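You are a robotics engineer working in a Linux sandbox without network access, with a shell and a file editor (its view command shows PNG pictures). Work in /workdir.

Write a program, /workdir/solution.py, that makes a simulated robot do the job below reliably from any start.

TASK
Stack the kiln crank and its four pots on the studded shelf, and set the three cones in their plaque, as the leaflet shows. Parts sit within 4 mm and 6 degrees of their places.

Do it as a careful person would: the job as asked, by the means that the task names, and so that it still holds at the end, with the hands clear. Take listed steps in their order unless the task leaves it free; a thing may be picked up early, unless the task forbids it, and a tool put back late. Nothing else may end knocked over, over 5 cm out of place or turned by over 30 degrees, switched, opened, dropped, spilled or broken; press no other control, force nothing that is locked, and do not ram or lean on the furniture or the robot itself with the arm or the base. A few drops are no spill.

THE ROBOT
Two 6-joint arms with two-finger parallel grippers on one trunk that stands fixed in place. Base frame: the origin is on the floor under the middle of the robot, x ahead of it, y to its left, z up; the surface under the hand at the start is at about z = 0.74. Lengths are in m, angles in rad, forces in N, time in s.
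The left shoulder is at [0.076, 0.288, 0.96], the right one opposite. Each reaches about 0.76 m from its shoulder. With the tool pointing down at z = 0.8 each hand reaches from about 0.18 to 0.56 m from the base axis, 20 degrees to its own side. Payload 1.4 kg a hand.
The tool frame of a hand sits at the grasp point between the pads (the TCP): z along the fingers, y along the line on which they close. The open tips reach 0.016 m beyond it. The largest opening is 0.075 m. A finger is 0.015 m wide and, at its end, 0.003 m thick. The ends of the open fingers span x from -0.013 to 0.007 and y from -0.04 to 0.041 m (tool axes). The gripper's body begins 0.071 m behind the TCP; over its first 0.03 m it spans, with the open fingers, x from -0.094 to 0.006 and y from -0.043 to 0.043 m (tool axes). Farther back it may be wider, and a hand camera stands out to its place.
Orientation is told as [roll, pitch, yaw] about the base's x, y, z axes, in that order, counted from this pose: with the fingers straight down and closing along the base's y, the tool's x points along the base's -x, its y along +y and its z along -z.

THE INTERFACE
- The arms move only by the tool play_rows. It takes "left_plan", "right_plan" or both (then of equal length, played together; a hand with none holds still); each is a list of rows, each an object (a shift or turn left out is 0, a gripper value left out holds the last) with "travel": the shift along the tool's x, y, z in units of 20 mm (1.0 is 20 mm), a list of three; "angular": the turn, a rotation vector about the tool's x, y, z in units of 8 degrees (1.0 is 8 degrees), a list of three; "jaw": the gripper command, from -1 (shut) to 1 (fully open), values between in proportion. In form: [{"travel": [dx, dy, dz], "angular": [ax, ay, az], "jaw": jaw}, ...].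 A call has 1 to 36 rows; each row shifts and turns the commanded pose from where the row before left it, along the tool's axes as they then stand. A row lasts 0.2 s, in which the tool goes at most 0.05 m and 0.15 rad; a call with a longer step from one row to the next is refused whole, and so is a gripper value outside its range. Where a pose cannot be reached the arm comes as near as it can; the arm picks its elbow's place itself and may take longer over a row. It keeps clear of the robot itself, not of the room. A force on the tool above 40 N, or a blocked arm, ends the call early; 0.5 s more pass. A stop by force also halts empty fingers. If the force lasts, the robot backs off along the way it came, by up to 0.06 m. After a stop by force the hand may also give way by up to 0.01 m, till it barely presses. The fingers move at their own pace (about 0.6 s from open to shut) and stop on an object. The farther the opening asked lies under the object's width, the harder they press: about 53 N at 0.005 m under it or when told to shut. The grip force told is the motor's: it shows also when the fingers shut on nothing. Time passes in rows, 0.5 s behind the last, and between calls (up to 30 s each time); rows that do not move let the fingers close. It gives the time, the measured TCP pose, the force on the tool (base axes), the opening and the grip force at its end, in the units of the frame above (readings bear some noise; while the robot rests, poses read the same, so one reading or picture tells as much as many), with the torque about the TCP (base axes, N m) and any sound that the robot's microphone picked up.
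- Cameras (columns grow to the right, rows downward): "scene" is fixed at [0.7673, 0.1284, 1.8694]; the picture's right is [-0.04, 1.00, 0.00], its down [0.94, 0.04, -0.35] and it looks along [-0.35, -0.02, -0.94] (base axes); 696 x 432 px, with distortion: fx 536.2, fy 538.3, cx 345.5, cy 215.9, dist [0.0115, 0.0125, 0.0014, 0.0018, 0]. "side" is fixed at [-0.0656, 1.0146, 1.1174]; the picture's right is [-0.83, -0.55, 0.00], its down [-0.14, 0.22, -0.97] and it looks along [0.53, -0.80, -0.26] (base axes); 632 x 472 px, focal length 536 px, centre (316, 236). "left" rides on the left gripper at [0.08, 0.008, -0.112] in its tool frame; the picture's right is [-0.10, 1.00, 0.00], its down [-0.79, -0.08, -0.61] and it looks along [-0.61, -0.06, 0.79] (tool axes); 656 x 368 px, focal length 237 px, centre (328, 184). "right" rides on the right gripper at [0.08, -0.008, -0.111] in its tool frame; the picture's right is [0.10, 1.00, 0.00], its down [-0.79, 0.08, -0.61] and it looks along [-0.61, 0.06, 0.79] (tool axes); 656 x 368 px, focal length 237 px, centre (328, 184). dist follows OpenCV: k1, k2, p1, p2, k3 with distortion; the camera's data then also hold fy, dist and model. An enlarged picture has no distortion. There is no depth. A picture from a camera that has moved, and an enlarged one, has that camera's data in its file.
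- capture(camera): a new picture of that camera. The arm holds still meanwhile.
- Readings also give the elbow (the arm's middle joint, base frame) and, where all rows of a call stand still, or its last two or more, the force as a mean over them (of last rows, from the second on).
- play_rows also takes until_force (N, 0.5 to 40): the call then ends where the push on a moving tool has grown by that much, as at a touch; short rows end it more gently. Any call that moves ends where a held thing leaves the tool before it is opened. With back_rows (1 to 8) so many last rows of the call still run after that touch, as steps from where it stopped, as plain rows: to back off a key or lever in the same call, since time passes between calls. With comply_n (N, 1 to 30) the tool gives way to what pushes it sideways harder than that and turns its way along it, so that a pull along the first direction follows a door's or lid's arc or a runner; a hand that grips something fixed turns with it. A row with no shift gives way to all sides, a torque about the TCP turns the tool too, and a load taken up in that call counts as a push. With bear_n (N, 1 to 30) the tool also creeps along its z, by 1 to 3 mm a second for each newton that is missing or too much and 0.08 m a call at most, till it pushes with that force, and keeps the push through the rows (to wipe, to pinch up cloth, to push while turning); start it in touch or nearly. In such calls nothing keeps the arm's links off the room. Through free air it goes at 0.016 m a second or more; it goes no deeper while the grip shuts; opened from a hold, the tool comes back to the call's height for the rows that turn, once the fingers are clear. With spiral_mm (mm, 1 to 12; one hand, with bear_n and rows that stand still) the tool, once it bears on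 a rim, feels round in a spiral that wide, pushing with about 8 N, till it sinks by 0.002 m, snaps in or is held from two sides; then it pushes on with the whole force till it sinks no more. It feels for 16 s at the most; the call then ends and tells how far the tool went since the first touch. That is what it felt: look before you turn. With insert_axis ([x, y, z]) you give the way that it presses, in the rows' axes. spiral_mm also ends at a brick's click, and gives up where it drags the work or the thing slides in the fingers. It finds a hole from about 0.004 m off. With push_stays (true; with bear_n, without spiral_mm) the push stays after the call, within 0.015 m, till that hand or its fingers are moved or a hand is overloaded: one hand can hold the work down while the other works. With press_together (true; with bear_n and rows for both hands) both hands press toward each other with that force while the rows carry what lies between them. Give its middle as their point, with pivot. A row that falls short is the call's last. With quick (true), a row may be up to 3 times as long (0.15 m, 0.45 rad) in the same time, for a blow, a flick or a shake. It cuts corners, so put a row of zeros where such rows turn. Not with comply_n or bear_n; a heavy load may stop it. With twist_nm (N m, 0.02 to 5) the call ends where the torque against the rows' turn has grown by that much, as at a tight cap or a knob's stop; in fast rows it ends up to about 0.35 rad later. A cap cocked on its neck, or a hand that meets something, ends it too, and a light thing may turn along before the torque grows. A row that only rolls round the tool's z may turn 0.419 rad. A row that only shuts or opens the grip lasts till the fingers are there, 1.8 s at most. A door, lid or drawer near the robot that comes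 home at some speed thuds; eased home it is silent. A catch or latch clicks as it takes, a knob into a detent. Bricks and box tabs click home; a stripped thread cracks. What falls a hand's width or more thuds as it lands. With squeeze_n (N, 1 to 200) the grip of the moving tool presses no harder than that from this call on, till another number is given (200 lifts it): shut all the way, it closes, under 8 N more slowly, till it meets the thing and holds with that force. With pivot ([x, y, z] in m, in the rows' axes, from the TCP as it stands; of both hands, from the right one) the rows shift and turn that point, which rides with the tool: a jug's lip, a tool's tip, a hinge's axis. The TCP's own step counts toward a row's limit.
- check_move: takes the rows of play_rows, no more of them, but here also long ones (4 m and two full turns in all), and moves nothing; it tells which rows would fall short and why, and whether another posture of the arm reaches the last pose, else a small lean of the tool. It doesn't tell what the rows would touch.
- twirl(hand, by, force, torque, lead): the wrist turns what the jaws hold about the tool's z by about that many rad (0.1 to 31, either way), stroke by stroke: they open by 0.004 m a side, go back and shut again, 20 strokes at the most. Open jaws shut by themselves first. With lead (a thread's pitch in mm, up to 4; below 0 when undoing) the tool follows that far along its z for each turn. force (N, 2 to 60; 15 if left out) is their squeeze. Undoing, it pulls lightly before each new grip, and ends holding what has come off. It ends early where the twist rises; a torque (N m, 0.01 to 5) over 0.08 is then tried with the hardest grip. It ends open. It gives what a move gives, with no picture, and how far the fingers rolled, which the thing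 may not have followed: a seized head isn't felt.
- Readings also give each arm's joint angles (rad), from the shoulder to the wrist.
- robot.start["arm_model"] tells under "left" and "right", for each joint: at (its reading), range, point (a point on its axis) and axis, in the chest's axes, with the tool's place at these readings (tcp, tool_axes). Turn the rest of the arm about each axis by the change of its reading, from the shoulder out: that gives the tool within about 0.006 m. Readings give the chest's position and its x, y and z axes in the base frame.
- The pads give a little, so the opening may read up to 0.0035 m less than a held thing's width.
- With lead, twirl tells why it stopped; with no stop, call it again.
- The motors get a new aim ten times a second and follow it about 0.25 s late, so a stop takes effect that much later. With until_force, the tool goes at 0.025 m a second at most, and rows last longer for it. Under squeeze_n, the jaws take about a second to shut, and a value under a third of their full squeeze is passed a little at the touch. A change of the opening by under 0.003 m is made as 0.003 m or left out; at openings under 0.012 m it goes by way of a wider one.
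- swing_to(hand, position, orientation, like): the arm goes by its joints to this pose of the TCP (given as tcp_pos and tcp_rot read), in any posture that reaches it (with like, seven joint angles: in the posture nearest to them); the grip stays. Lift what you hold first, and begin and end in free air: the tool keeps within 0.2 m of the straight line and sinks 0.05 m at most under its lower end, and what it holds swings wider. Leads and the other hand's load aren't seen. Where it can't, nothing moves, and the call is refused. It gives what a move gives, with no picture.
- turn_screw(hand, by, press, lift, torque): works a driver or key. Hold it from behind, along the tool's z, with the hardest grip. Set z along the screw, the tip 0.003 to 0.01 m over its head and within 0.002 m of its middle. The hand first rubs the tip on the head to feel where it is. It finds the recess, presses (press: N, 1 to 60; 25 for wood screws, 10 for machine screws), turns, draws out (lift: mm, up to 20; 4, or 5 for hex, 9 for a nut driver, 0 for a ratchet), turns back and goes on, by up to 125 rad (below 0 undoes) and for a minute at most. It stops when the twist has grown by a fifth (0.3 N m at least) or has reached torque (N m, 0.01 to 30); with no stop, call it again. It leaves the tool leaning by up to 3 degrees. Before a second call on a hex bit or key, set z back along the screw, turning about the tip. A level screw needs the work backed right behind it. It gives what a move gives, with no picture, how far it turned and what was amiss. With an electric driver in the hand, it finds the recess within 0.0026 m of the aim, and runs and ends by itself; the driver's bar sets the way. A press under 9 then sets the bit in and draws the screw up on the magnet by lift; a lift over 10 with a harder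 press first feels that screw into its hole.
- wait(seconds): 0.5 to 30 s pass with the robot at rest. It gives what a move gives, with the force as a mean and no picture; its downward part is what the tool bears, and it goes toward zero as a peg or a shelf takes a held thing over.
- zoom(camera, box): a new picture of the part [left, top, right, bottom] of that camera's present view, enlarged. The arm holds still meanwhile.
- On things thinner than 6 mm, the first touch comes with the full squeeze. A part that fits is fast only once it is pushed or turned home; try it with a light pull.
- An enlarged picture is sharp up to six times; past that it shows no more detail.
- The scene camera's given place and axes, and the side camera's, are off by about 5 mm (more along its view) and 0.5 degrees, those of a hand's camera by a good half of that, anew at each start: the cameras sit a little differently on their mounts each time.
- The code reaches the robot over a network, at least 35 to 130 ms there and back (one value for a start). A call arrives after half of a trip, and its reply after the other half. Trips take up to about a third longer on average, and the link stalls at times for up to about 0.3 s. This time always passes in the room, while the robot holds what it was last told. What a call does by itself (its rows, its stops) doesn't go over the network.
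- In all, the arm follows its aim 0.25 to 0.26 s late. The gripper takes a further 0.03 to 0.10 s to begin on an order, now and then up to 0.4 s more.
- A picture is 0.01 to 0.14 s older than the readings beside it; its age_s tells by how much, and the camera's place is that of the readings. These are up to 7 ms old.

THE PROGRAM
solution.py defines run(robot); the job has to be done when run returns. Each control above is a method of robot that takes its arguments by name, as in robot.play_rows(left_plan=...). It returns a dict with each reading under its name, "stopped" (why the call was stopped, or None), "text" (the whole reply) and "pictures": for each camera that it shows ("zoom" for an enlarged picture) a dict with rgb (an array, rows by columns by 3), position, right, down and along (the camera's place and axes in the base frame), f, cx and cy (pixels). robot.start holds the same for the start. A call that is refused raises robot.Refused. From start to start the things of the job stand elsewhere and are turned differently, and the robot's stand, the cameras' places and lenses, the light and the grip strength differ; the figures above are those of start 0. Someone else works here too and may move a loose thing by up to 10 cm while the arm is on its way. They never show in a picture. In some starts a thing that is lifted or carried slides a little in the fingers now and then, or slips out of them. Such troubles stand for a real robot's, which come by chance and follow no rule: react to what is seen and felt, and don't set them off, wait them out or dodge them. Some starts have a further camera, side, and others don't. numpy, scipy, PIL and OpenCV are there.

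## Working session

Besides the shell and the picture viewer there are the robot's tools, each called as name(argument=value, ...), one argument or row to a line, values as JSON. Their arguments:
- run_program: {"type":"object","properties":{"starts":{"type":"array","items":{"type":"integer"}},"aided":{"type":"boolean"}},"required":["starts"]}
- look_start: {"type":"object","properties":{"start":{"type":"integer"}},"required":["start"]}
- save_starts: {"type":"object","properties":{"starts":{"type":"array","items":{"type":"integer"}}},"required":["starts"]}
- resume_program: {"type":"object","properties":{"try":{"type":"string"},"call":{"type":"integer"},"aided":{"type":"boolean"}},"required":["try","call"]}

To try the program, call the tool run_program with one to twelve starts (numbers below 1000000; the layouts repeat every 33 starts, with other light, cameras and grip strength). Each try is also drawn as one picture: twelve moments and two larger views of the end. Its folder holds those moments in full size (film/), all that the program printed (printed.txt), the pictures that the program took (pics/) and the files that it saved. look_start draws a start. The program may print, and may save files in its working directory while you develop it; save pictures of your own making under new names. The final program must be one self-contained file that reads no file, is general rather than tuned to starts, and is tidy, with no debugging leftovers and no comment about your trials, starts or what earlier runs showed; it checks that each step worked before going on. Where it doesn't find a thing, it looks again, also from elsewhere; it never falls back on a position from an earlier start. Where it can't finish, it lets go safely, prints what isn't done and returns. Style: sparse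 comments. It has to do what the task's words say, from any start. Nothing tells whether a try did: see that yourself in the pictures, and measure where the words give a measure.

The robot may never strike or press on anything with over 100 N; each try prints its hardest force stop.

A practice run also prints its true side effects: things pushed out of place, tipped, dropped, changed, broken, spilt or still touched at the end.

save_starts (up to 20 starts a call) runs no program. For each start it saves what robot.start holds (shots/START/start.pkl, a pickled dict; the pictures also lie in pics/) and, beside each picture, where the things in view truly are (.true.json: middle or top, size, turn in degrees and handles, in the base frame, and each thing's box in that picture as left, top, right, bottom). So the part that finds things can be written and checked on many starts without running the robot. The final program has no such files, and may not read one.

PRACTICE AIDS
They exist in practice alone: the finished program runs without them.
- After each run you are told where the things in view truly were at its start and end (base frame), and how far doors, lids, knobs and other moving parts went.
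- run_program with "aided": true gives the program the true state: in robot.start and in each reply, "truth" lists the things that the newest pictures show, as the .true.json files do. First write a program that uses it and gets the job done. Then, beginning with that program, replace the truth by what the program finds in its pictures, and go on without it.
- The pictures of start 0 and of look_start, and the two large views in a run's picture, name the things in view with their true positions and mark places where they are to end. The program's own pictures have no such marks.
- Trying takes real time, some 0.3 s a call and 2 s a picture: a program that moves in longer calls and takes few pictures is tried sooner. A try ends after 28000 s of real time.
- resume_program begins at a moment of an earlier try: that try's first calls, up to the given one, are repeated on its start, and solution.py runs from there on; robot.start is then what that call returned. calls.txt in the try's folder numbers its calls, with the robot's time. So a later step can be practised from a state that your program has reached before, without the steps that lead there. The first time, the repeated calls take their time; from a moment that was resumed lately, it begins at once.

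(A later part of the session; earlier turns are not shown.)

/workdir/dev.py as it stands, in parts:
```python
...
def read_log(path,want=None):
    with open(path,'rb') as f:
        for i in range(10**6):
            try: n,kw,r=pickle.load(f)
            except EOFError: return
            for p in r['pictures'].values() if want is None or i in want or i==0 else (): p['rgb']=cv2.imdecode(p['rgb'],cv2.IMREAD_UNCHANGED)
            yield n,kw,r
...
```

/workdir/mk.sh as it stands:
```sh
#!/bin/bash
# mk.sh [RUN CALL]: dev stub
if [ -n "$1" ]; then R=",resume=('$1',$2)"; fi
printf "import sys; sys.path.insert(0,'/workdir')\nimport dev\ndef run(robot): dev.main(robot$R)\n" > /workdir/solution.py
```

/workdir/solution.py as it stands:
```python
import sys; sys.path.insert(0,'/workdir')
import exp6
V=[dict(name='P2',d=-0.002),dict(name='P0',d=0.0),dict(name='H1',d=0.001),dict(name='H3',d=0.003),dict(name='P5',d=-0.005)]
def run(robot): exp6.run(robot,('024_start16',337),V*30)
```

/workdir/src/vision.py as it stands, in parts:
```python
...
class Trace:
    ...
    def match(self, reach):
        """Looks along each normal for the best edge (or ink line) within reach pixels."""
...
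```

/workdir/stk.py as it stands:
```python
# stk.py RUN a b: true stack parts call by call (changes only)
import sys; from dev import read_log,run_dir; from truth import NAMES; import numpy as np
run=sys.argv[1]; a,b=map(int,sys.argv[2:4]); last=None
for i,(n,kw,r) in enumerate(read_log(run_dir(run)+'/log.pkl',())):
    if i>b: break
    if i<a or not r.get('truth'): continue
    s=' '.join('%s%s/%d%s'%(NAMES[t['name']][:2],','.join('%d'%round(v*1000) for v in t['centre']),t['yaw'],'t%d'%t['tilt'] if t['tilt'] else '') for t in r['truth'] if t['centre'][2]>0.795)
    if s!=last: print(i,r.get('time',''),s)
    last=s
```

```bash
cd /workdir && python stk.py 025_start16 268 276 | sed 's/ se550,17[0-9],83[0-9][^ ]*//'; python stk.py 025_start16 709 718| sed 's/ se550,17[0-9],83[0-9][^ ]*//'; grep EXP runs/022_start4/out.txt | grep press | sed 's/  */ /g' | cut -c1-150 | head -20
```

```text
268 824.1 ta632,165,801/19 ta529,96,801/43 ta519,220,801/-97 pi561,186,853/-96 sh520,220,868/-147 se580,162,884/-85 sh632,165,868/-99 sh530,96,868/-146
269 825.3 ta632,165,801/19 ta528,96,801/43 ta519,220,801/-97 pi561,186,853/-96 sh520,220,868/-147 se579,162,891/-85t1 sh632,166,868/-99 sh530,96,868/-146
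270 826.6 ta632,165,801/19 ta529,96,801/43 ta519,220,801/-97 pi561,186,853/-96 sh520,220,868/-147 se580,162,884/-85 sh633,166,868/-99 sh530,96,868/-146t1
271 827.8 ta632,165,801/19 ta529,95,801/43 ta519,220,801/-97 pi561,186,853/-96 sh520,220,868/-147 se580,161,884/-85 sh633,166,868/-99 sh530,95,868/-146t1
272 828.8 ta632,165,801/20t1 ta530,95,801/39t1 ta519,220,801/-103t2 pi557,181,854/-86 sh519,218,869/-125t1 se580,160,886/-84t1 sh634,167,869/-98t1 sh531,94,869/-147t2 se551,174,833/35
273 830.3 ta632,165,801/15 ta528,96,801/46 ta519,220,801/-94 pi562,189,853/-90 sh519,220,868/-81 se577,162,884/-85 sh631,165,868/-104 sh528,95,868/137
709 1326.3 ta632,165,801/-37 ta529,96,801/39 ta520,219,801/-128 sh521,219,868/-13 se580,161,891/-85t1 sh633,165,868/-85 sh530,95,868/113
710 1327.3 ta632,165,801/-37 ta529,96,801/39 ta520,219,801/-128 sh521,219,868/-13 se579,161,891/-85t1 sh633,165,868/-85 sh530,95,868/113
711 1328.2 ta632,165,801/-37 ta529,96,801/39 ta520,219,801/-128 sh521,219,868/-13 se579,162,892/-85t1 sh633,165,868/-85 sh530,95,868/113
712 1329.4 ta632,165,801/-37 ta529,96,801/39 ta520,219,801/-128 sh521,219,868/-13 se580,162,886/-85t1 sh633,165,868/-85 sh530,95,868/113
713 1330.3 ta632,165,801/-37 ta530,96,801/39 ta520,219,801/-128 sh521,219,868/-13 se581,162,885/-85t1 sh634,165,868/-85t1 sh531,95,868/113t1
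714 1331.3 ta635,165,802/-45t4 ta530,99,802/39t4 ta524,223,802/-115t7 sh522,225,872/61t9 se576,163,890/-87t2 sh633,167,871/-70t8 sh528,100,871/105t5 se556,179,834/32
715 1333.0 ta633,166,801/-51 ta529,94,801/35 ta519,219,801/-111 sh520,219,868/40 se580,161,884/-85 sh633,166,868/-65 sh530,95,868/58 se551,174,832/35
717 1335.1 ta633,166,801/-51 ta529,94,801/35 ta519,219,801/-111 sh520,219,868/40 se580,162,884/-85 sh633,166,868/-65 sh530,95,868/58 se551,174,832/35
[537] EXP 40 press off [-0.6 4. ] jump [-0.1 0.8 0.5] ['31.4/0N/1.1s'] | pre top[-2, 4, 1]z884 | open top[1, -1, -1]z885
[548] EXP 41 press off [-2.3 -3.3] jump [ 1.1 -0.1 0.2] | pre top[-2, -2, 0]z884 | open sh868:1/-5 sh868:1/9 top[1, -1, 0]z884 sh868:1/3
[559] EXP 42 press off [3.9 0.9] jump [ 1.4 -0.2 0.4] | pre sh868:2/-1 top[3, 3, 1]z884 | open top[-1, -1, -1]z885
[570] EXP 43 press off [-3.5 2. ] jump [-1.4 0.8 -0.9] | pre top[-2, 1, 0]z884 sh868:1/4 | open top[0, 0, 0]z884
[581] EXP 44 press off [ 1.2 -3.8] jump [ 0.6 -0.5 -1. ] | pre top[1, -3, 0]z884 | open top[0, 0, 0]z884
[592] EXP 45 press off [1.7 3.6] jump [-0.8 0.2 -2.4] | pre ta801:2/-2 sh868:1/-13 sh868:2/4 top[1, 4, 1]z884 sh868:1/-3 | open top[0, 0, -1]z885
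[603] EXP 46 press off [-3.7 -1.6] jump [-1.8 -0. -0.1] | pre top[-3, -2, 0]z884 | open sh868:0/15 top[1, 0, 0]z884 sh868:0/-4
[614] EXP 47 press off [ 3.8 -1.4] jump [ 0.3 0.2 -1.6] | pre top[3, 0, 0]z884 | open top[0, 0, 0]z884
[625] EXP 48 press off [-1.9 3.5] jump [-3.3 1.5 -1.6] | pre pi853:4/-1 top[-1, 2, 0]z884 | open top[0, 0, 0]z884
[636] EXP 49 press off [-1. -3.9] jump [ 0.1 -0.9 0.9] | pre top[-1, -3, 0]z884 | open top[-1, 0, 0]z884
[647] EXP 50 press off [3.4 2.2] jump [ 1.2 -0.1 -1. ] ['31.4/0N/1.1s'] | pre top[3, 2, 0]z884 | open top[0, 0, 0]z884
[657] EXP 51 press off [-3.9 0.7] jump [-0. -0.1 0. ] | pre top[-3, 0, 0]z884 | open top[0, 0, 0]z884
[668] EXP 52 press off [ 2.4 -3.2] jump [-0.2 -0.1 -0. ] | pre top[2, -2, 0]z884 | open top[0, 0, 0]z884
[679] EXP 53 press off [0.3 4. ] jump [-0.2 -0.2 -0.1] | pre sh868:2/0 top[0, 4, 0]z884 | open top[0, -1, 0]z884
[689] EXP 54 press off [-3. -2.7] jump [-0.6 -0.4 0. ] | pre sh868:2/0 top[-2, -3, 0]z884 | open ta801:1/3 sh868:1/33 sh868:2/15 top[2, 1, 0]z884 sh86
[700] EXP 55 press off [ 4. -0.] jump [ 1.3 -0.3 -0.3] | pre top[2, 0, 1]z884 | open top[-1, 0, -1]z885
[711] EXP 56 press off [-2.9 2.7] jump [0. 0. 0.] | pre top[-3, 1, 0]z884 | open top[0, 0, 0]z884
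[722] EXP 57 press off [ 0.3 -4. ] jump [-0.3 -0.6 -1.7] | pre top[0, -2, 0]z884 | open top[0, 0, 0]z884
[733] EXP 58 press off [2.4 3.2] jump [ 0.1 0.1 -1.4] | pre sh868:2/0 top[3, 3, 0]z884 | open top[0, -1, 0]z884
[744] EXP 59 press off [-3.9 -0.7] jump [-1.1 -0.6 -0.2] | pre top[-3, -1, 0]z884 | open top[0, 0, 0]z884
```

```bash
cd /workdir && cat > rat2.py <<'EOF'
# rattle events (spins of seated pillars between calls) by step and phase
import sys,re,glob,numpy as np; from dev import read_log; from truth import NAMES
for d in [d for a in sys.argv[1:] for d in sorted(glob.glob('runs/%s*'%a))]:
    picks=[(int(m[1]),m[2]) for m in (re.match(r'\[(\d+)\] PICK (\w+)',l) for l in open(d+'/out.txt')) if m]
    seen=[]; out=[]; prev=None; tl=[]
    for i,(n,kw,r) in enumerate(read_log(d+'/log.pkl',())):
        T=r.get('truth') or []; doing=([k for c,k in picks if c<i] or [''])[-1]; spin=[0,0,0]; pot=0; tilt=''
        h='left' if 'left_plan' in kw else 'right'
        rel=n=='play_rows' and kw.get('squeeze_n')==200 and prev and prev[h+'_finger_force']>5
        for t in T:
            k=NAMES.get(t['name']); c=np.array(t['centre'])*1000
            lv=[j for j,z in enumerate((801,868,920) if k in('tall','short') else (853,905) if k in('pink','green') else ()) if abs(c[2]-z)<4]
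            if not lv: continue
            s=next((s for s in seen if s[3]==k and np.linalg.norm(s[0]-c)<(8 if k in('tall','short') else 30)),None)
            if s is None: seen.append([c,t['yaw'],i,k,t['tilt'],i]); continue
            if i-s[2]<=1 and i-s[5]>8:
                if k in('tall','short'): spin[lv[0]]+=abs((t['yaw']-s[1]+180)%360-180); tilt+='%d'%min(s[4],9)
                else: pot+=np.linalg.norm((c-s[0])[:2])
            s[:3]=c,t['yaw'],i; s[4]=t['tilt']
        top=max([t['centre'][2] for t in T if NAMES.get(t['name'])=='setter'] or [0])
        if rel and doing=='setter' and top>0.87: tl.append('%d:%s'%(top*1000,tilt))
        if sum(spin)>8 or pot>1.5: out.append('%d %s%s %d/%d/%d p%d'%(i,doing,'-REL' if rel else '',*spin,pot))
        if n=='play_rows': prev=r
    print(d[5:],' '.join(tl),'|','; '.join(out[:6]))
EOF
python rat2.py 017 018 023 024
```

```text
017_start1 884:000000 936:000000000 | 
017_start13 884:000210 936:000100000 | 
017_start2 884:000000 936:000000000 | 
017_start3 884:000000 936:000000000 | 392 short 0/0/0 p3
017_start4 884:000000 | 261 short 0/0/0 p6; 324 short 0/0/0 p5; 417 short 0/0/0 p2; 641 short 0/1/1 p9; 642 short 0/2/2 p5; 643 short 0/3/0 p4
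017_start5 884:000000 936:000000000 | 
017_start6 884:000000 936:000000000 | 
017_start7 884:000000 | 325 short 0/0/0 p3; 589 setter-REL 10/16/0 p3
018_start10 884:000000 936:000000000 | 
018_start13 875:00010 884:000000 | 322 setter-REL 23/76/0 p2; 557 pink 2/1/0 p3; 558 pink 0/1/0 p15; 560 pink 1/1/0 p3; 601 pink 2/1/0 p2; 832 setter 2/25/0 p4
018_start19 884:000000 936:000000000 | 
018_start4 884:000001 936:000000000 | 323 setter-REL 10/161/0 p18
018_start6 884:000000 936:000000000 | 
018_start7 884:000100 936:000000000 | 
018_start8 884:000000 884:000000000 936:000000000 | 
018_start9 884:000000 936:000000000 | 
023_start13 884:000000 936:000000000 | 
023_start4 884:000000 936:000000000 | 
024_start11 884:000000 936:000000000 | 
024_start12 884:000000 936:000000000 | 224 pink 0/0/0 p2
024_start14 884:000000 936:000000000 | 
024_start15 884:000000 936:000000000 | 
024_start16 885:000110 884:000000 | 349 setter-REL 27/124/0 p8; 350 setter 47/0/0 p0; 351 setter 29/0/0 p3; 490 pink 0/0/0 p2
024_start17 884:000000 936:000000000 | 
024_start18 884:000000 936:000000000 | 
024_start20 884:000000 936:000000000 | 
024_start21 884:000000 936:000000000 | 
024_start22 884:000000 936:000000000 | 
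```

```bash
cd /workdir && grep EXP runs/022_start4/out.txt | grep "N/" | sed 's/  */ /g' | cut -c1-190; for r in 017_start{1,2,3,4,5,6,7,13} 018_start{4,6,7,8,9,10,13,19} 024_start{11,12,14,15,16,17,18,20,21,22}; do echo -n "$r:$(grep 'PICK setter' runs/$r/out.txt | grep '878\. *\]' | head -1 | sed 's/.*setter \(.\).*tilt \([0-9]*\).*/\1\2/') "; done; python stk.py 017_start13 318 326 | cut -c1-220 | tail -7;  python stk.py 018_start7 335 365 | grep -B4 -A1 "868/[-0-9]*t" | cut -c1-220 | head -12
```

```text
[20] EXP 0 cage off [4. 0.] jump [ 0.6 -0.8 -2.5] ['23.4/0N/1.4s', '31.4/0N/1.1s'] | pre | open top[0, 0, -1]z885
[149] EXP 10 cage off [ 1.7 -3.6] jump [-0.4 -0.8 -0.2] ['23.4/0N/1.5s', '31.4/0N/1.0s'] | pre top[2, -1, 0]z884 | open top[0, 0, 0]z884
[279] EXP 20 slow off [-2.6 -3. ] jump [-0.4 -1.1 -0.7] ['21.8/5N/1.8s', '31.0/0N/1.0s', '31.0/0N/0.8s'] | pre top[-3, -2, 0]z884 | open top[1, 0, 0]z884
[409] EXP 30 slow off [-3.8 1.1] jump [ 0.1 -0.2 0.1] ['21.8/6N/1.5s', '31.0/0N/1.0s', '31.0/0N/0.8s'] | pre sh868:2/1 top[-3, 1, 0]z884 | open top[0, -1, 0]z884
[537] EXP 40 press off [-0.6 4. ] jump [-0.1 0.8 0.5] ['31.4/0N/1.1s'] | pre top[-2, 4, 1]z884 | open top[1, -1, -1]z885
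[647] EXP 50 press off [3.4 2.2] jump [ 1.2 -0.1 -1. ] ['31.4/0N/1.1s'] | pre top[3, 2, 0]z884 | open top[0, 0, 0]z884
017_start1:l20 017_start2:l41 017_start3:l41 017_start4:l20 017_start5:l10 017_start6:l41 017_start7:l10 017_start13:l50 018_start4:l20 018_start6:l41 018_start7:l28 018_start8:l10 018_start9:l41 018_start10:l46 018_start13:l50 018_start19:l28 024_start11:l35 024_start12:l20 024_start14:l35 024_start15:l20 024_start16:l41 024_start17:r35 024_start18:l46 024_start20:l28 024_start21:l46 024_start22:l10 318  ta612,100,801/-119 ta717,33,801/-144 ta606,-24,801/-34 se664,35,832/-93 pi646,35,853/78 sh606,-23,868/-76 sh612,100,868/167 sh717,33,868/61
324 570.3 ta612,100,801/-119 ta717,33,801/-144 ta606,-24,801/-34 se664,35,832/-93 pi646,35,853/78 sh606,-23,868/-76 sh612,100,868/167 sh717,33,868/61 se672,61,935/-87t3
325 572.5 ta612,100,801/-119 ta717,33,801/-144 ta606,-24,801/-34 se664,35,832/-93 pi646,35,853/78 sh606,-23,868/-76 sh612,100,868/167 sh717,33,868/61 se668,42,909/-92t1
```

```bash
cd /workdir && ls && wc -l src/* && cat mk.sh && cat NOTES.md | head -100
```

```text
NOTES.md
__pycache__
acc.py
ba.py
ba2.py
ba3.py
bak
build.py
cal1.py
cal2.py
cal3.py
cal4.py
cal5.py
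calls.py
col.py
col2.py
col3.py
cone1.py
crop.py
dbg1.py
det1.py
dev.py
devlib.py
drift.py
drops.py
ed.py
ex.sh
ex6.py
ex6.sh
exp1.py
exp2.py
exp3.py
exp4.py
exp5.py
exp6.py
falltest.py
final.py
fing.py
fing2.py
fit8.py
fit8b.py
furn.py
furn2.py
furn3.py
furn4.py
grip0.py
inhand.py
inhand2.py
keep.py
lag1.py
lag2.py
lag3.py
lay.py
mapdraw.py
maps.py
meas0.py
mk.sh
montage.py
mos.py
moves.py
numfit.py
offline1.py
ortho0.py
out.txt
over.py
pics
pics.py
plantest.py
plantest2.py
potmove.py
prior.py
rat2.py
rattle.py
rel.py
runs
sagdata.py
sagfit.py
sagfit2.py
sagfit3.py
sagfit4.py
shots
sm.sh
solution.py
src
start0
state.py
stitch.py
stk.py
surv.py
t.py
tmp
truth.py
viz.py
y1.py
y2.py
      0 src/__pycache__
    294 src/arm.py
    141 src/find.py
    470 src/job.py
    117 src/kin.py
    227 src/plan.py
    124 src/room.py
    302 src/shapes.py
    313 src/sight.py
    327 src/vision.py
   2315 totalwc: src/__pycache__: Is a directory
```

```bash
cd /workdir && cat src/job.py
```

```text
from sight import *
from contextlib import suppress

GUIDES = {'tall': 0.0082, 'short': 0.0084, 'setter': PEG, **dict.fromkeys(CONES, 0.0159 - SOCKET)}
LEVELS = (('blue', 'tall', 0.07), ('pink', 'short', 0.04), ('green', 'short', 0.04))
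PLAQUE_AT = (0, -0.1025, SHELF_TOP)


def sits(body, goal, slack):
    """Whether a body stands in a place."""
    off = body.p - goal.p
    turn = wrap(body.yaw - goal.yaw, PERIODS[body.kind]) if body.kind in PERIODS else 0
    return math.hypot(*off[:2]) < slack and abs(off[2]) < 0.002 and body.lean < 0.08 and abs(turn) < 25 * slack


def leaflet(room, studs, skip):
    """The leaflet's places up to its first unfinished level, each with the part that fills it or None."""
    shelf, steps = room.one('shelf'), []
    if shelf is None:
        return [(Body('shelf', SHAPES['shelf'], TABLE * UP), None)]

    def step(kind, places, R):
        goals = [Body(kind, SHAPES[kind], p, R) for p in places]
        there = [(b, 0.01 if room.over(b, skip) else 0.006) for b in room.all(kind) if b not in skip]
        parts = [next((b for b, slack in there if sits(b, g, slack)), None) for g in goals]
        steps.extend(zip(goals, parts))
        return all(parts) and parts

    z, hub, pegs = SHELF_TOP, shelf.p, shelf.at(studs)
    for pot, pillar, height in LEVELS:
        potted = step(pot, [toward((hub + shelf.p) / 2, shelf.at(z * UP), 0)], shelf.R)
        pillars = step(pillar, [toward(p, shelf.at(s + z * UP), 0.0006) for p, s in zip(pegs, studs)], shelf.R)
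        if not (potted and pillars):
            return steps
        z, pegs = z + height, np.array([b.at(height * UP) for b in pillars])
        turn = sum(np.cross(s, shelf.local(p))[2] for p, s in zip(pegs, studs)) / (3 * RING ** 2)
        setter = step('setter', [toward(pegs.mean(0), shelf.at(z * UP), 0.0004)], shelf.R @ rz(turn))
        if not setter:
            return steps
        z, hub = z + PLATE, setter[0].p
    if step('yellow', [toward((hub + shelf.p) / 2, shelf.at(z * UP), 0)], shelf.R):
        for plaque in step('plaque', [shelf.at(PLAQUE_AT)], shelf.R) or ():
            for kind, at in zip(CONES, SOCKETS['plaque']):
                step(kind, [plaque.at(at)], plaque.R)
    return steps


class Job:
    def __init__(self, robot):
        self.arms = [Arm(robot, hand) for hand in SIDE]
        self.sight = Sight(robot, self.arms)
        self.room = self.sight.room
        self.robot, self.busy, self.move, self.studs = robot, self.arms[0], None, None
        self.rests, self.unfound, self.shunned, self.placed = {}, {}, [], []
        self.amiss, self.shaken = set(), set()

    def other(self, arm):
        return self.arms[arm is self.arms[0]]

    def park(self, arm):
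        """Takes an arm aside, out of the scene camera's way."""
        if arm not in self.rests:
            eye = self.sight.eye.p
            rays = lifted(spots_in(self.room.area, 0.03), TABLE) - eye
            rays /= np.linalg.norm(rays, axis=1)[:, None]

            def shade(q):
                balls = arm.balls(q[None], OPEN)[1][0, 2 * len(PADS) - 3:]
                off = balls[:, :3] - eye
                near = (off ** 2).sum(1) - (rays @ off.T) ** 2 < (balls[:, 3] + 0.015) ** 2
                return near.any(1).mean() + 0.015 * np.linalg.norm(q - arm.q) + 0.1 * arm.pose(q)[0][0]

            self.rests[arm] = sorted((q for q in arm.havens() if q[0] * SIDE[arm.hand] > 0.3), key=shade)
        for q in self.rests[arm]:
            if np.abs(q - arm.q).max() < 0.06:
                return
            clear = self.room.sweep_gaps(arm, [q], arm.width, None)[1][0] > 0.019
            path = clear and self.room.route(arm, q, self.other(arm), arm.width)
            if path:
                return arm.follow(path)
        raise Trouble(f'the {arm.hand} arm has no way out')

    def travel(self, arm, q):
        """Moves an arm to a posture if there is a free way."""
        self.park(self.other(arm))
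        path = self.room.route(arm, q, self.other(arm), arm.width)
        if path:
            self.busy = arm
            arm.follow(path)
        return bool(path)

    def narrow(self, arm, width):
        """Brings the empty fingers closer together, where nothing stands between them."""
        wide = arm.width
        for q in [arm.q] + arm.detours(arm.q) + arm.havens():
            clear = self.room.sweep_gaps(arm, [q] * 5, np.linspace(width, wide, 5), None)[1].min() > 0.005
            if clear and (q is arm.q or self.travel(arm, q)):
                arm.grip(width)
                if arm.width < width + 0.004:
                    return
                arm.grip(wide)
                break
        raise Trouble(f'the {arm.hand} fingers are not free')

    def go(self, arm, q, width=None):
        """Brings an arm to a posture, and its empty fingers to an opening."""
        self.park(self.other(arm))
        self.busy = arm
        if width is not None and width < arm.width - 0.002:
            self.narrow(arm, width)
        if not self.travel(arm, q):
            raise Trouble(f'the {arm.hand} arm has no free way')
        if width is not None and width > arm.width + 0.002:
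            arm.grip(width)

    def peer(self, arm, spots, weights):
        """Looks at points from a good place; returns the fit and how well each point was seen."""
        for q, seen in self.sight.vantages(arm, spots, weights)[:6]:
            if self.travel(arm, q):
                return self.sight.look(arm), seen
        return None, np.zeros(len(spots))

    def begin(self):
        """Maps the table and lets each arm find itself in that map."""
        sight, room = self.sight, self.room
        for arm in self.arms[::-1]:
            self.park(arm)
        sight.survey()
        spots = lifted(spots_in(room.area, 0.03), TABLE + 0.02)
        unseen = np.ones(len(spots))
        for arm in self.arms:
            sight.find_mount(arm)
            good = 0
            for _ in range(7):
                known = np.exp(-(cdist(spots, [b.p for b in room.bodies] + [[9, 9, 9]]) / 0.06) ** 2).sum(1)
                fit, seen = self.peer(arm, spots, unseen * (0.3 + np.minimum(known, 2)))
                unseen *= 1 - (0.8 if fit else 0.4) * seen
                if fit:
                    sight.scan(fit.views[0], list(sight.missing()), blockers=fit.riders)
                    good += 1
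                if good == 3:
                    break
            else:
                raise Trouble(f'the {arm.hand} camera shows nothing known')
        room.furnish(room.corner, np.mean([arm.x[PART['base']][:3] for arm in self.arms], 0))

    def review(self):
        """Looks for what is missing, and for what is not where it was."""
        sight, room = self.sight, self.room
        spots = lifted(spots_in(room.area, 0.025), TABLE + 0.02)
        unseen, against = np.ones(len(spots)), {}
        for attempt in range(12):
            if not sight.missing():
                sight.lost = []
            if not sight.suspects and sight.missing() in ({}, self.unfound):
                return
            suspects = list(sight.suspects)
            if attempt == 0:
                camera, fit = self.busy.hand, sight.look(self.busy)
            elif attempt == 1:
                for arm in (self.busy, self.other(self.busy)):
                    self.park(arm)
                camera, fit = 'scene', sight.overview()
            else:
                hints = [b.p + 0.02 * UP for b in suspects]
                pts = np.vstack([spots] + hints)
                near = np.exp(-(cdist(spots, hints + [b.p for b in sight.lost] + [[9, 9, 9]]) / 0.12) ** 2).sum(1)
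                weights = np.r_[unseen * (0.05 + near), [40] * len(hints)]
                arm = max((a for a in self.arms if a.held is None),
                          key=lambda a: weights @ np.exp(-(cdist(pts, [arm_root(a.hand)])[:, 0] / 0.4) ** 2))
                camera, (fit, seen) = arm.hand, self.peer(arm, pts, weights)
                unseen *= 1 - 0.8 * seen[:len(spots)]
            if fit:
                for body in suspects if attempt or fit.support()[0] > 0.4 else ():
                    share, count = fit.support([body])
                    against[body] = against.get(body, 0) + count * (count > 15 and share < 0.4)
                    if body in sight.suspects and against[body] > 65:
                        sight.lose(body)
                sight.hunt(camera, fit.views[0], fit.riders, sight.lost if attempt else [])
        sight.suspects.clear()
        self.unfound = sight.missing()

    def check(self, arm, focus, target=None):
        """A close look that has to agree with the map."""
        fit = self.sight.look(arm, focus, target) or self.sight.look(arm, focus, target)
        if fit is None:
            raise Trouble(f'the {arm.hand} camera does not show what was expected')
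        for body in self.sight.suspects:
            if np.linalg.norm(body.p - arm.tool()[0]) < 0.1 + body.shape.radius:
                raise Trouble(f'the {body.kind} is not where it was')
        return fit

    def pick(self, move):
        take, body, planned = move.take, move.body, move.body.copy()
        arm, grasp, up = take.arm, take.grasp, rise_for(body) * UP
        p, R = take.tool_at(body)
        self.go(arm, arm.joints(p + up, R), grasp.openings[0])

        def sight_on():
            body.doubt = standing_doubt(body, 0.002, 0.03)
            self.check(arm, [body], body)
            if np.linalg.norm(body.p - planned.p) > 0.005 or np.linalg.norm(log(body.R @ planned.R.T)) > 0.2:
                raise Trouble(f'the {body.kind} has shifted')
            return take.tool_at(body)

        p, R = sight_on()
        arm.shift(p + 0.7 * up, R)
        arm.settle(p + 0.7 * up, R, 0.002, 0.005)
        arm.shift(p + 0.005 * UP, R)
        p, R = sight_on()
        arm.settle(p, R, 0.0012, 0.0012)
        arm.grip(0, grasp.squeeze)
        if abs(arm.width - grasp.width + 0.001) > 0.004:
            found = arm.width
            arm.grip(grasp.openings[0])
            raise Trouble(f'the fingers closed to {found:.3f} m on the {body.kind}')
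        arm.hold(body)
        arm.centre(rz(take.spin) @ grasp.point, rz(take.spin) @ grasp.poses[1][1][:, 1])
        arm.bearing = True
        self.amiss.discard(body)
        arm.shift(arm.tool()[0] + up, R)
        self.check(arm, [body])

    def place(self, give, seat):
        arm, body, load, planned = give.arm, give.arm.held, give.arm.load, seat().p
        guide, aside = 0.0 if grounded(seat()) else GUIDES.get(body.kind, 0.0), np.zeros(3)

        def over(height):
            goal = seat()
            return arm.tool_for(goal.p + height * UP + aside, goal.R @ rz(give.spin))

        def sight_on():
            for near in self.room.all('plaque', *CONES) if body.kind in CONES else ():
                near.doubt = np.maximum(near.doubt, standing_doubt(near, 0.001, 0.01))
            self.check(arm, [body, seat()])
            if np.linalg.norm(arm.load[0] - load[0]) > 0.005 or np.linalg.norm(log(arm.load[1] @ load[1].T)) > 0.1:
                raise Trouble(f'the {body.kind} has slid in the fingers')
            if np.linalg.norm(seat().p - planned) > 0.008:
                raise Trouble(f'the place for the {body.kind} has shifted')

        def lower(attempt):
            for depth in (0.004, 0.006) if guide else ():
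                arm.shift(*over(guide - depth), pace=0.15, gain=0)
                if body.p[2] - seat().p[2] > guide - depth + 0.0035 and (attempt < 3 or body.kind in CONES):
                    return False
            arm.shift(*over(0), pace=0.15, gain=0)
            if body.kind in PILLARS + CONES:
                for depth in (0.001, 0.002):
                    if body.p[2] - seat().p[2] > 0.0009:
                        arm.shift(*over(-depth), pace=0.15, gain=0)
            else:
                arm.bearing = False  # the hand would spring up if it let go of a weight
                arm.shift(*over(-0.002 if guide else -0.0007), pace=0.15, gain=0)
            off = body.p - seat().p
            if guide:
                return off[2] < (0.005 if body.kind in CONES else 0.002)
            return off[2] < (0.007 if attempt else 0.002) and math.hypot(*off[:2]) < 0.0015 + 0.0004 * attempt

        self.go(arm, arm.joints(*over(RISE)))
        sight_on()
        hover = guide + (0.006 if body.kind == 'plaque' else 0.003)
        for attempt, beyond in enumerate((0, -0.0017, 0.0017, 0, -0.0033, 0.0033)):
            aside = unit((body.p - arm.eye().p) * [1, 1, 0]) * beyond * (guide > 0)
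            arm.shift(*over(hover + 0.006))
            sight_on()
            loaded = arm.droop
            if arm.settle(*over(hover), 0.0007 if body.kind in CONES else 0.001, 0.0015, arm.load[0])[2] > -0.0025:
                loaded = arm.droop
            if lower(attempt):
                break
            arm.droop, arm.bearing = loaded, True
        else:
            raise Trouble(f'the {body.kind} does not go home')
        body.p[2], body.R = seat().p[2], levelled(body)
        arm.release(give.grasp.openings[1])
        body.doubt = standing_doubt(body, 0.0015, 0.02)
        self.placed.append(body)
        p, R = arm.tool()
        arm.shift(p + RISE * UP, R)
        self.check(arm, [body], body)

    def steps(self):
        shelf = self.room.one('shelf')
        if shelf is not None and self.studs is None:
            self.studs = sorted(STUDS, key=lambda s: -shelf.at(s)[0])
        return leaflet(self.room, self.studs, [*self.sight.carried(), *self.amiss])

    def loose(self):
        """The placed parts that no peg or socket holds, each with whether it seems well within its tolerance."""
        found = {}
        for goal, part in self.steps():
            if part is not None and (part.kind in POTS or part.kind == 'plaque' and not self.room.over(part)):
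                hemmed = (part not in self.placed[-1:]) + (len(self.room.over(part)) > 1)
                slack = 0.002 + 0.0004 * self.placed.count(part) + 0.0006 * hemmed
                found[part] = sits(part, goal, min(slack, 0.0036))
        return found

    def inspect(self, part):
        """Measures a placed part from close by; one that two looks find off its place is marked to be set anew."""
        spots, against = part.at(part.shape.corners * [1.1, 1.1, 0.95] + 0.002 * UP), 0

        def lookouts():
            if np.linalg.norm(self.busy.tool()[0] - part.p) < 0.12:
                yield self.busy
            found = [(seen.mean(), arm, q) for arm in self.arms for q, seen in self.sight.vantages(arm, spots, np.ones(len(spots)))]
            for _, arm, q in sorted(found, key=lambda f: -f[0])[:12:3]:
                if self.travel(arm, q):
                    yield arm

        for arm in lookouts():
            part.doubt = standing_doubt(part, 0.002, 0.03)
            fit = self.sight.look(arm, [part], part)
            share, count = fit.support([part]) if fit else (0, 0)
            if count > 60:
                if share > 0.5 and self.loose().get(part):
                    return
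                against += 1
                if against == 2:
                    return self.amiss.add(part)

    def refuges(self, body, near):
        """Places on the table near a point for the held part, turned as it was to be set down or as it was taken."""
        def far(spots):
            return 3 * np.linalg.norm(spots - near, axis=1)

        for like in sorted((self.move.goal, self.move.origin), key=grounded, reverse=True):
            yield from free_spots(self.room, body, far, levelled(like))

    def deliver(self, arm, index):
        """Sets the held part in its place in the leaflet, or else on the table to be taken anew."""
        body, move, goal = arm.held, self.move, self.steps()[index][0]
        grasp = move.take.grasp.as_held(arm.load)
        home = move.goal if grounded(move.goal) else move.origin

        def seat():
            now = self.steps()
            if len(now) <= index:
                raise Trouble('the stack has come apart')
            return now[index][0]

        def options():
            if home is move.origin and goal.kind == body.kind and move.setbacks < 3:
                yield seat
            for spot in self.refuges(body, home.at(body.shape.height / 2 * UP)):
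                yield lambda: spot

        for option in options():
            for give in stances(self.room, arm, option(), [grasp], RISE, [body], True, 0.0).values():
                if option is seat and body.kind in ('setter', 'yellow'):
                    self.shaken.update(b for b in self.loose() if body.kind == 'yellow' or not self.room.over(b, [body]))
                return self.place(give, option)
        raise Trouble(f'there is no place for the {body.kind}')

    def advance(self):
        """Takes or sets one part toward the leaflet's next open place; returns False when there is none."""
        room, shelf = self.room, self.room.one('shelf')
        if shelf is None:
            raise Trouble('the shelf was not found')
        holder = next((arm for arm in self.arms if arm.held is not None), None)
        for part, good in self.loose().items() if holder is None else ():
            if not good or part in self.shaken:
                self.shaken.discard(part)
                self.inspect(part)
        steps = self.steps()
        index = next((k for k, (_, part) in enumerate(steps) if part is None), None)
        if index is None:
            return False
        if holder:
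            self.deliver(holder, index)
            return True
        goal, seated = steps[index][0], [part for _, part in steps]
        strays = [b for b in room.over(shelf) if b not in seated and b.kind not in ('plaque', *CONES)]
        top = max(strays, key=lambda b: b.p[2], default=None)
        fallen = [b for b in room.all(*FALLEN_GRASPS) if b.lean > FALLEN]
        bodies = [b for b in room.all(goal.kind) if b not in seated + fallen and not (b in self.amiss and room.over(b))]
        aside = [top] * (top not in [None] + bodies + fallen) + fallen
        self.move = next(filter(None, (plan_aside(room, self.arms, b) for b in aside)), None)
        if self.move is None and bodies:
            self.move = plan_move(room, self.arms, bodies, goal, self.shunned, self.placed)
        if self.move is None:
            self.placed, self.amiss = [*self.amiss, *self.placed], set()
            raise Trouble(f'no arm can bring a {goal.kind} part to its place')
        self.pick(self.move)
        return True

    def recover(self):
        """After a setback: finds out what the hands hold, and lifts the busy one clear."""
        reply, self.unfound = self.robot.wait(seconds=1.5), {}
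        for arm in self.arms:
            arm.read(reply)
            if arm.held is not None and arm.width < EMPTY:
                self.sight.lose(arm.held)
                arm.held = None
        if self.move is not None:
            self.move.setbacks += 1
            self.shunned = self.shunned[-3:] + [self.move.take]
        arm = self.busy
        p, R = arm.tool()
        for height in (0.08, 0.06, 0.04, 0.025) if p[2] < TABLE + 0.26 else ():
            path = arm.rough_joints(p + np.linspace(0, height, 7)[:, None] * UP, R)
            if within(path, 0.02).all():
                gaps = self.room.sweep_gaps(arm, path, arm.width, self.other(arm))[1]
                if gaps.min() > min(gaps[0] - 0.002, 0.002):
                    return arm.shift(p + height * UP, R)

    def confirm(self):
        """A last look from above, with the hands clear."""
        for arm in (self.busy, self.other(self.busy)):
            self.park(arm)
        self.sight.overview()
        self.review()
        return self.unfinished() is None

    def unfinished(self):
        """The kind of the first part that is not in its place."""
        return next((goal.kind for goal, part in self.steps() if part is None), None)

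    def work(self):
        """Goes on till the job is done, or till setbacks pile up with no headway."""
        begun, troubled, setbacks, furthest = False, False, 0, 0
        for _ in range(160):
            try:
                if troubled:
                    troubled = False
                    self.recover()
                if not begun:
                    self.begin()
                    begun = True
                self.review()
                if not self.advance() and self.confirm():
                    return
                seated = sum(part is not None for _, part in self.steps())
                setbacks, furthest = setbacks * (seated <= furthest), max(furthest, seated)
            except Trouble as trouble:
                print('Setback:', trouble)
                troubled, setbacks = True, setbacks + 1
                if setbacks > 10:
                    return

    def let_go(self, arm):
        """Leaves what a hand still holds on the nearest clear spot, or else on whatever lies below."""
        body = arm.held
        grasp = self.move.take.grasp.as_held(arm.load)
        for spot in self.refuges(body, body.p):
            for give in stances(self.room, arm, spot, [grasp], RISE, [body], True, 0.0).values():
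                with suppress(Trouble):
                    self.place(give, lambda: spot)
                if arm.held is None:
                    return
        with suppress(Trouble):
            p, R = arm.tool()
            arm.shift(p - (body.at(body.shape.corners)[:, 2].min() - TABLE) * UP, R, pace=0.15, until_force=6)
        arm.release(grasp.openings[0])

    def finish(self):
        """Empties the hands and takes them clear."""
        for arm in (self.busy, self.other(self.busy)):
            with suppress(Trouble):
                if arm.held is not None:
                    self.let_go(arm)
            with suppress(Trouble):
                self.park(arm)


def run(robot):
    job = Job(robot)
    job.work()
    job.finish()
    kind = job.unfinished()
    print(f'Not done: the {kind} part is not in its place, nor what follows it in the leaflet.' if kind else 'Done.')
```

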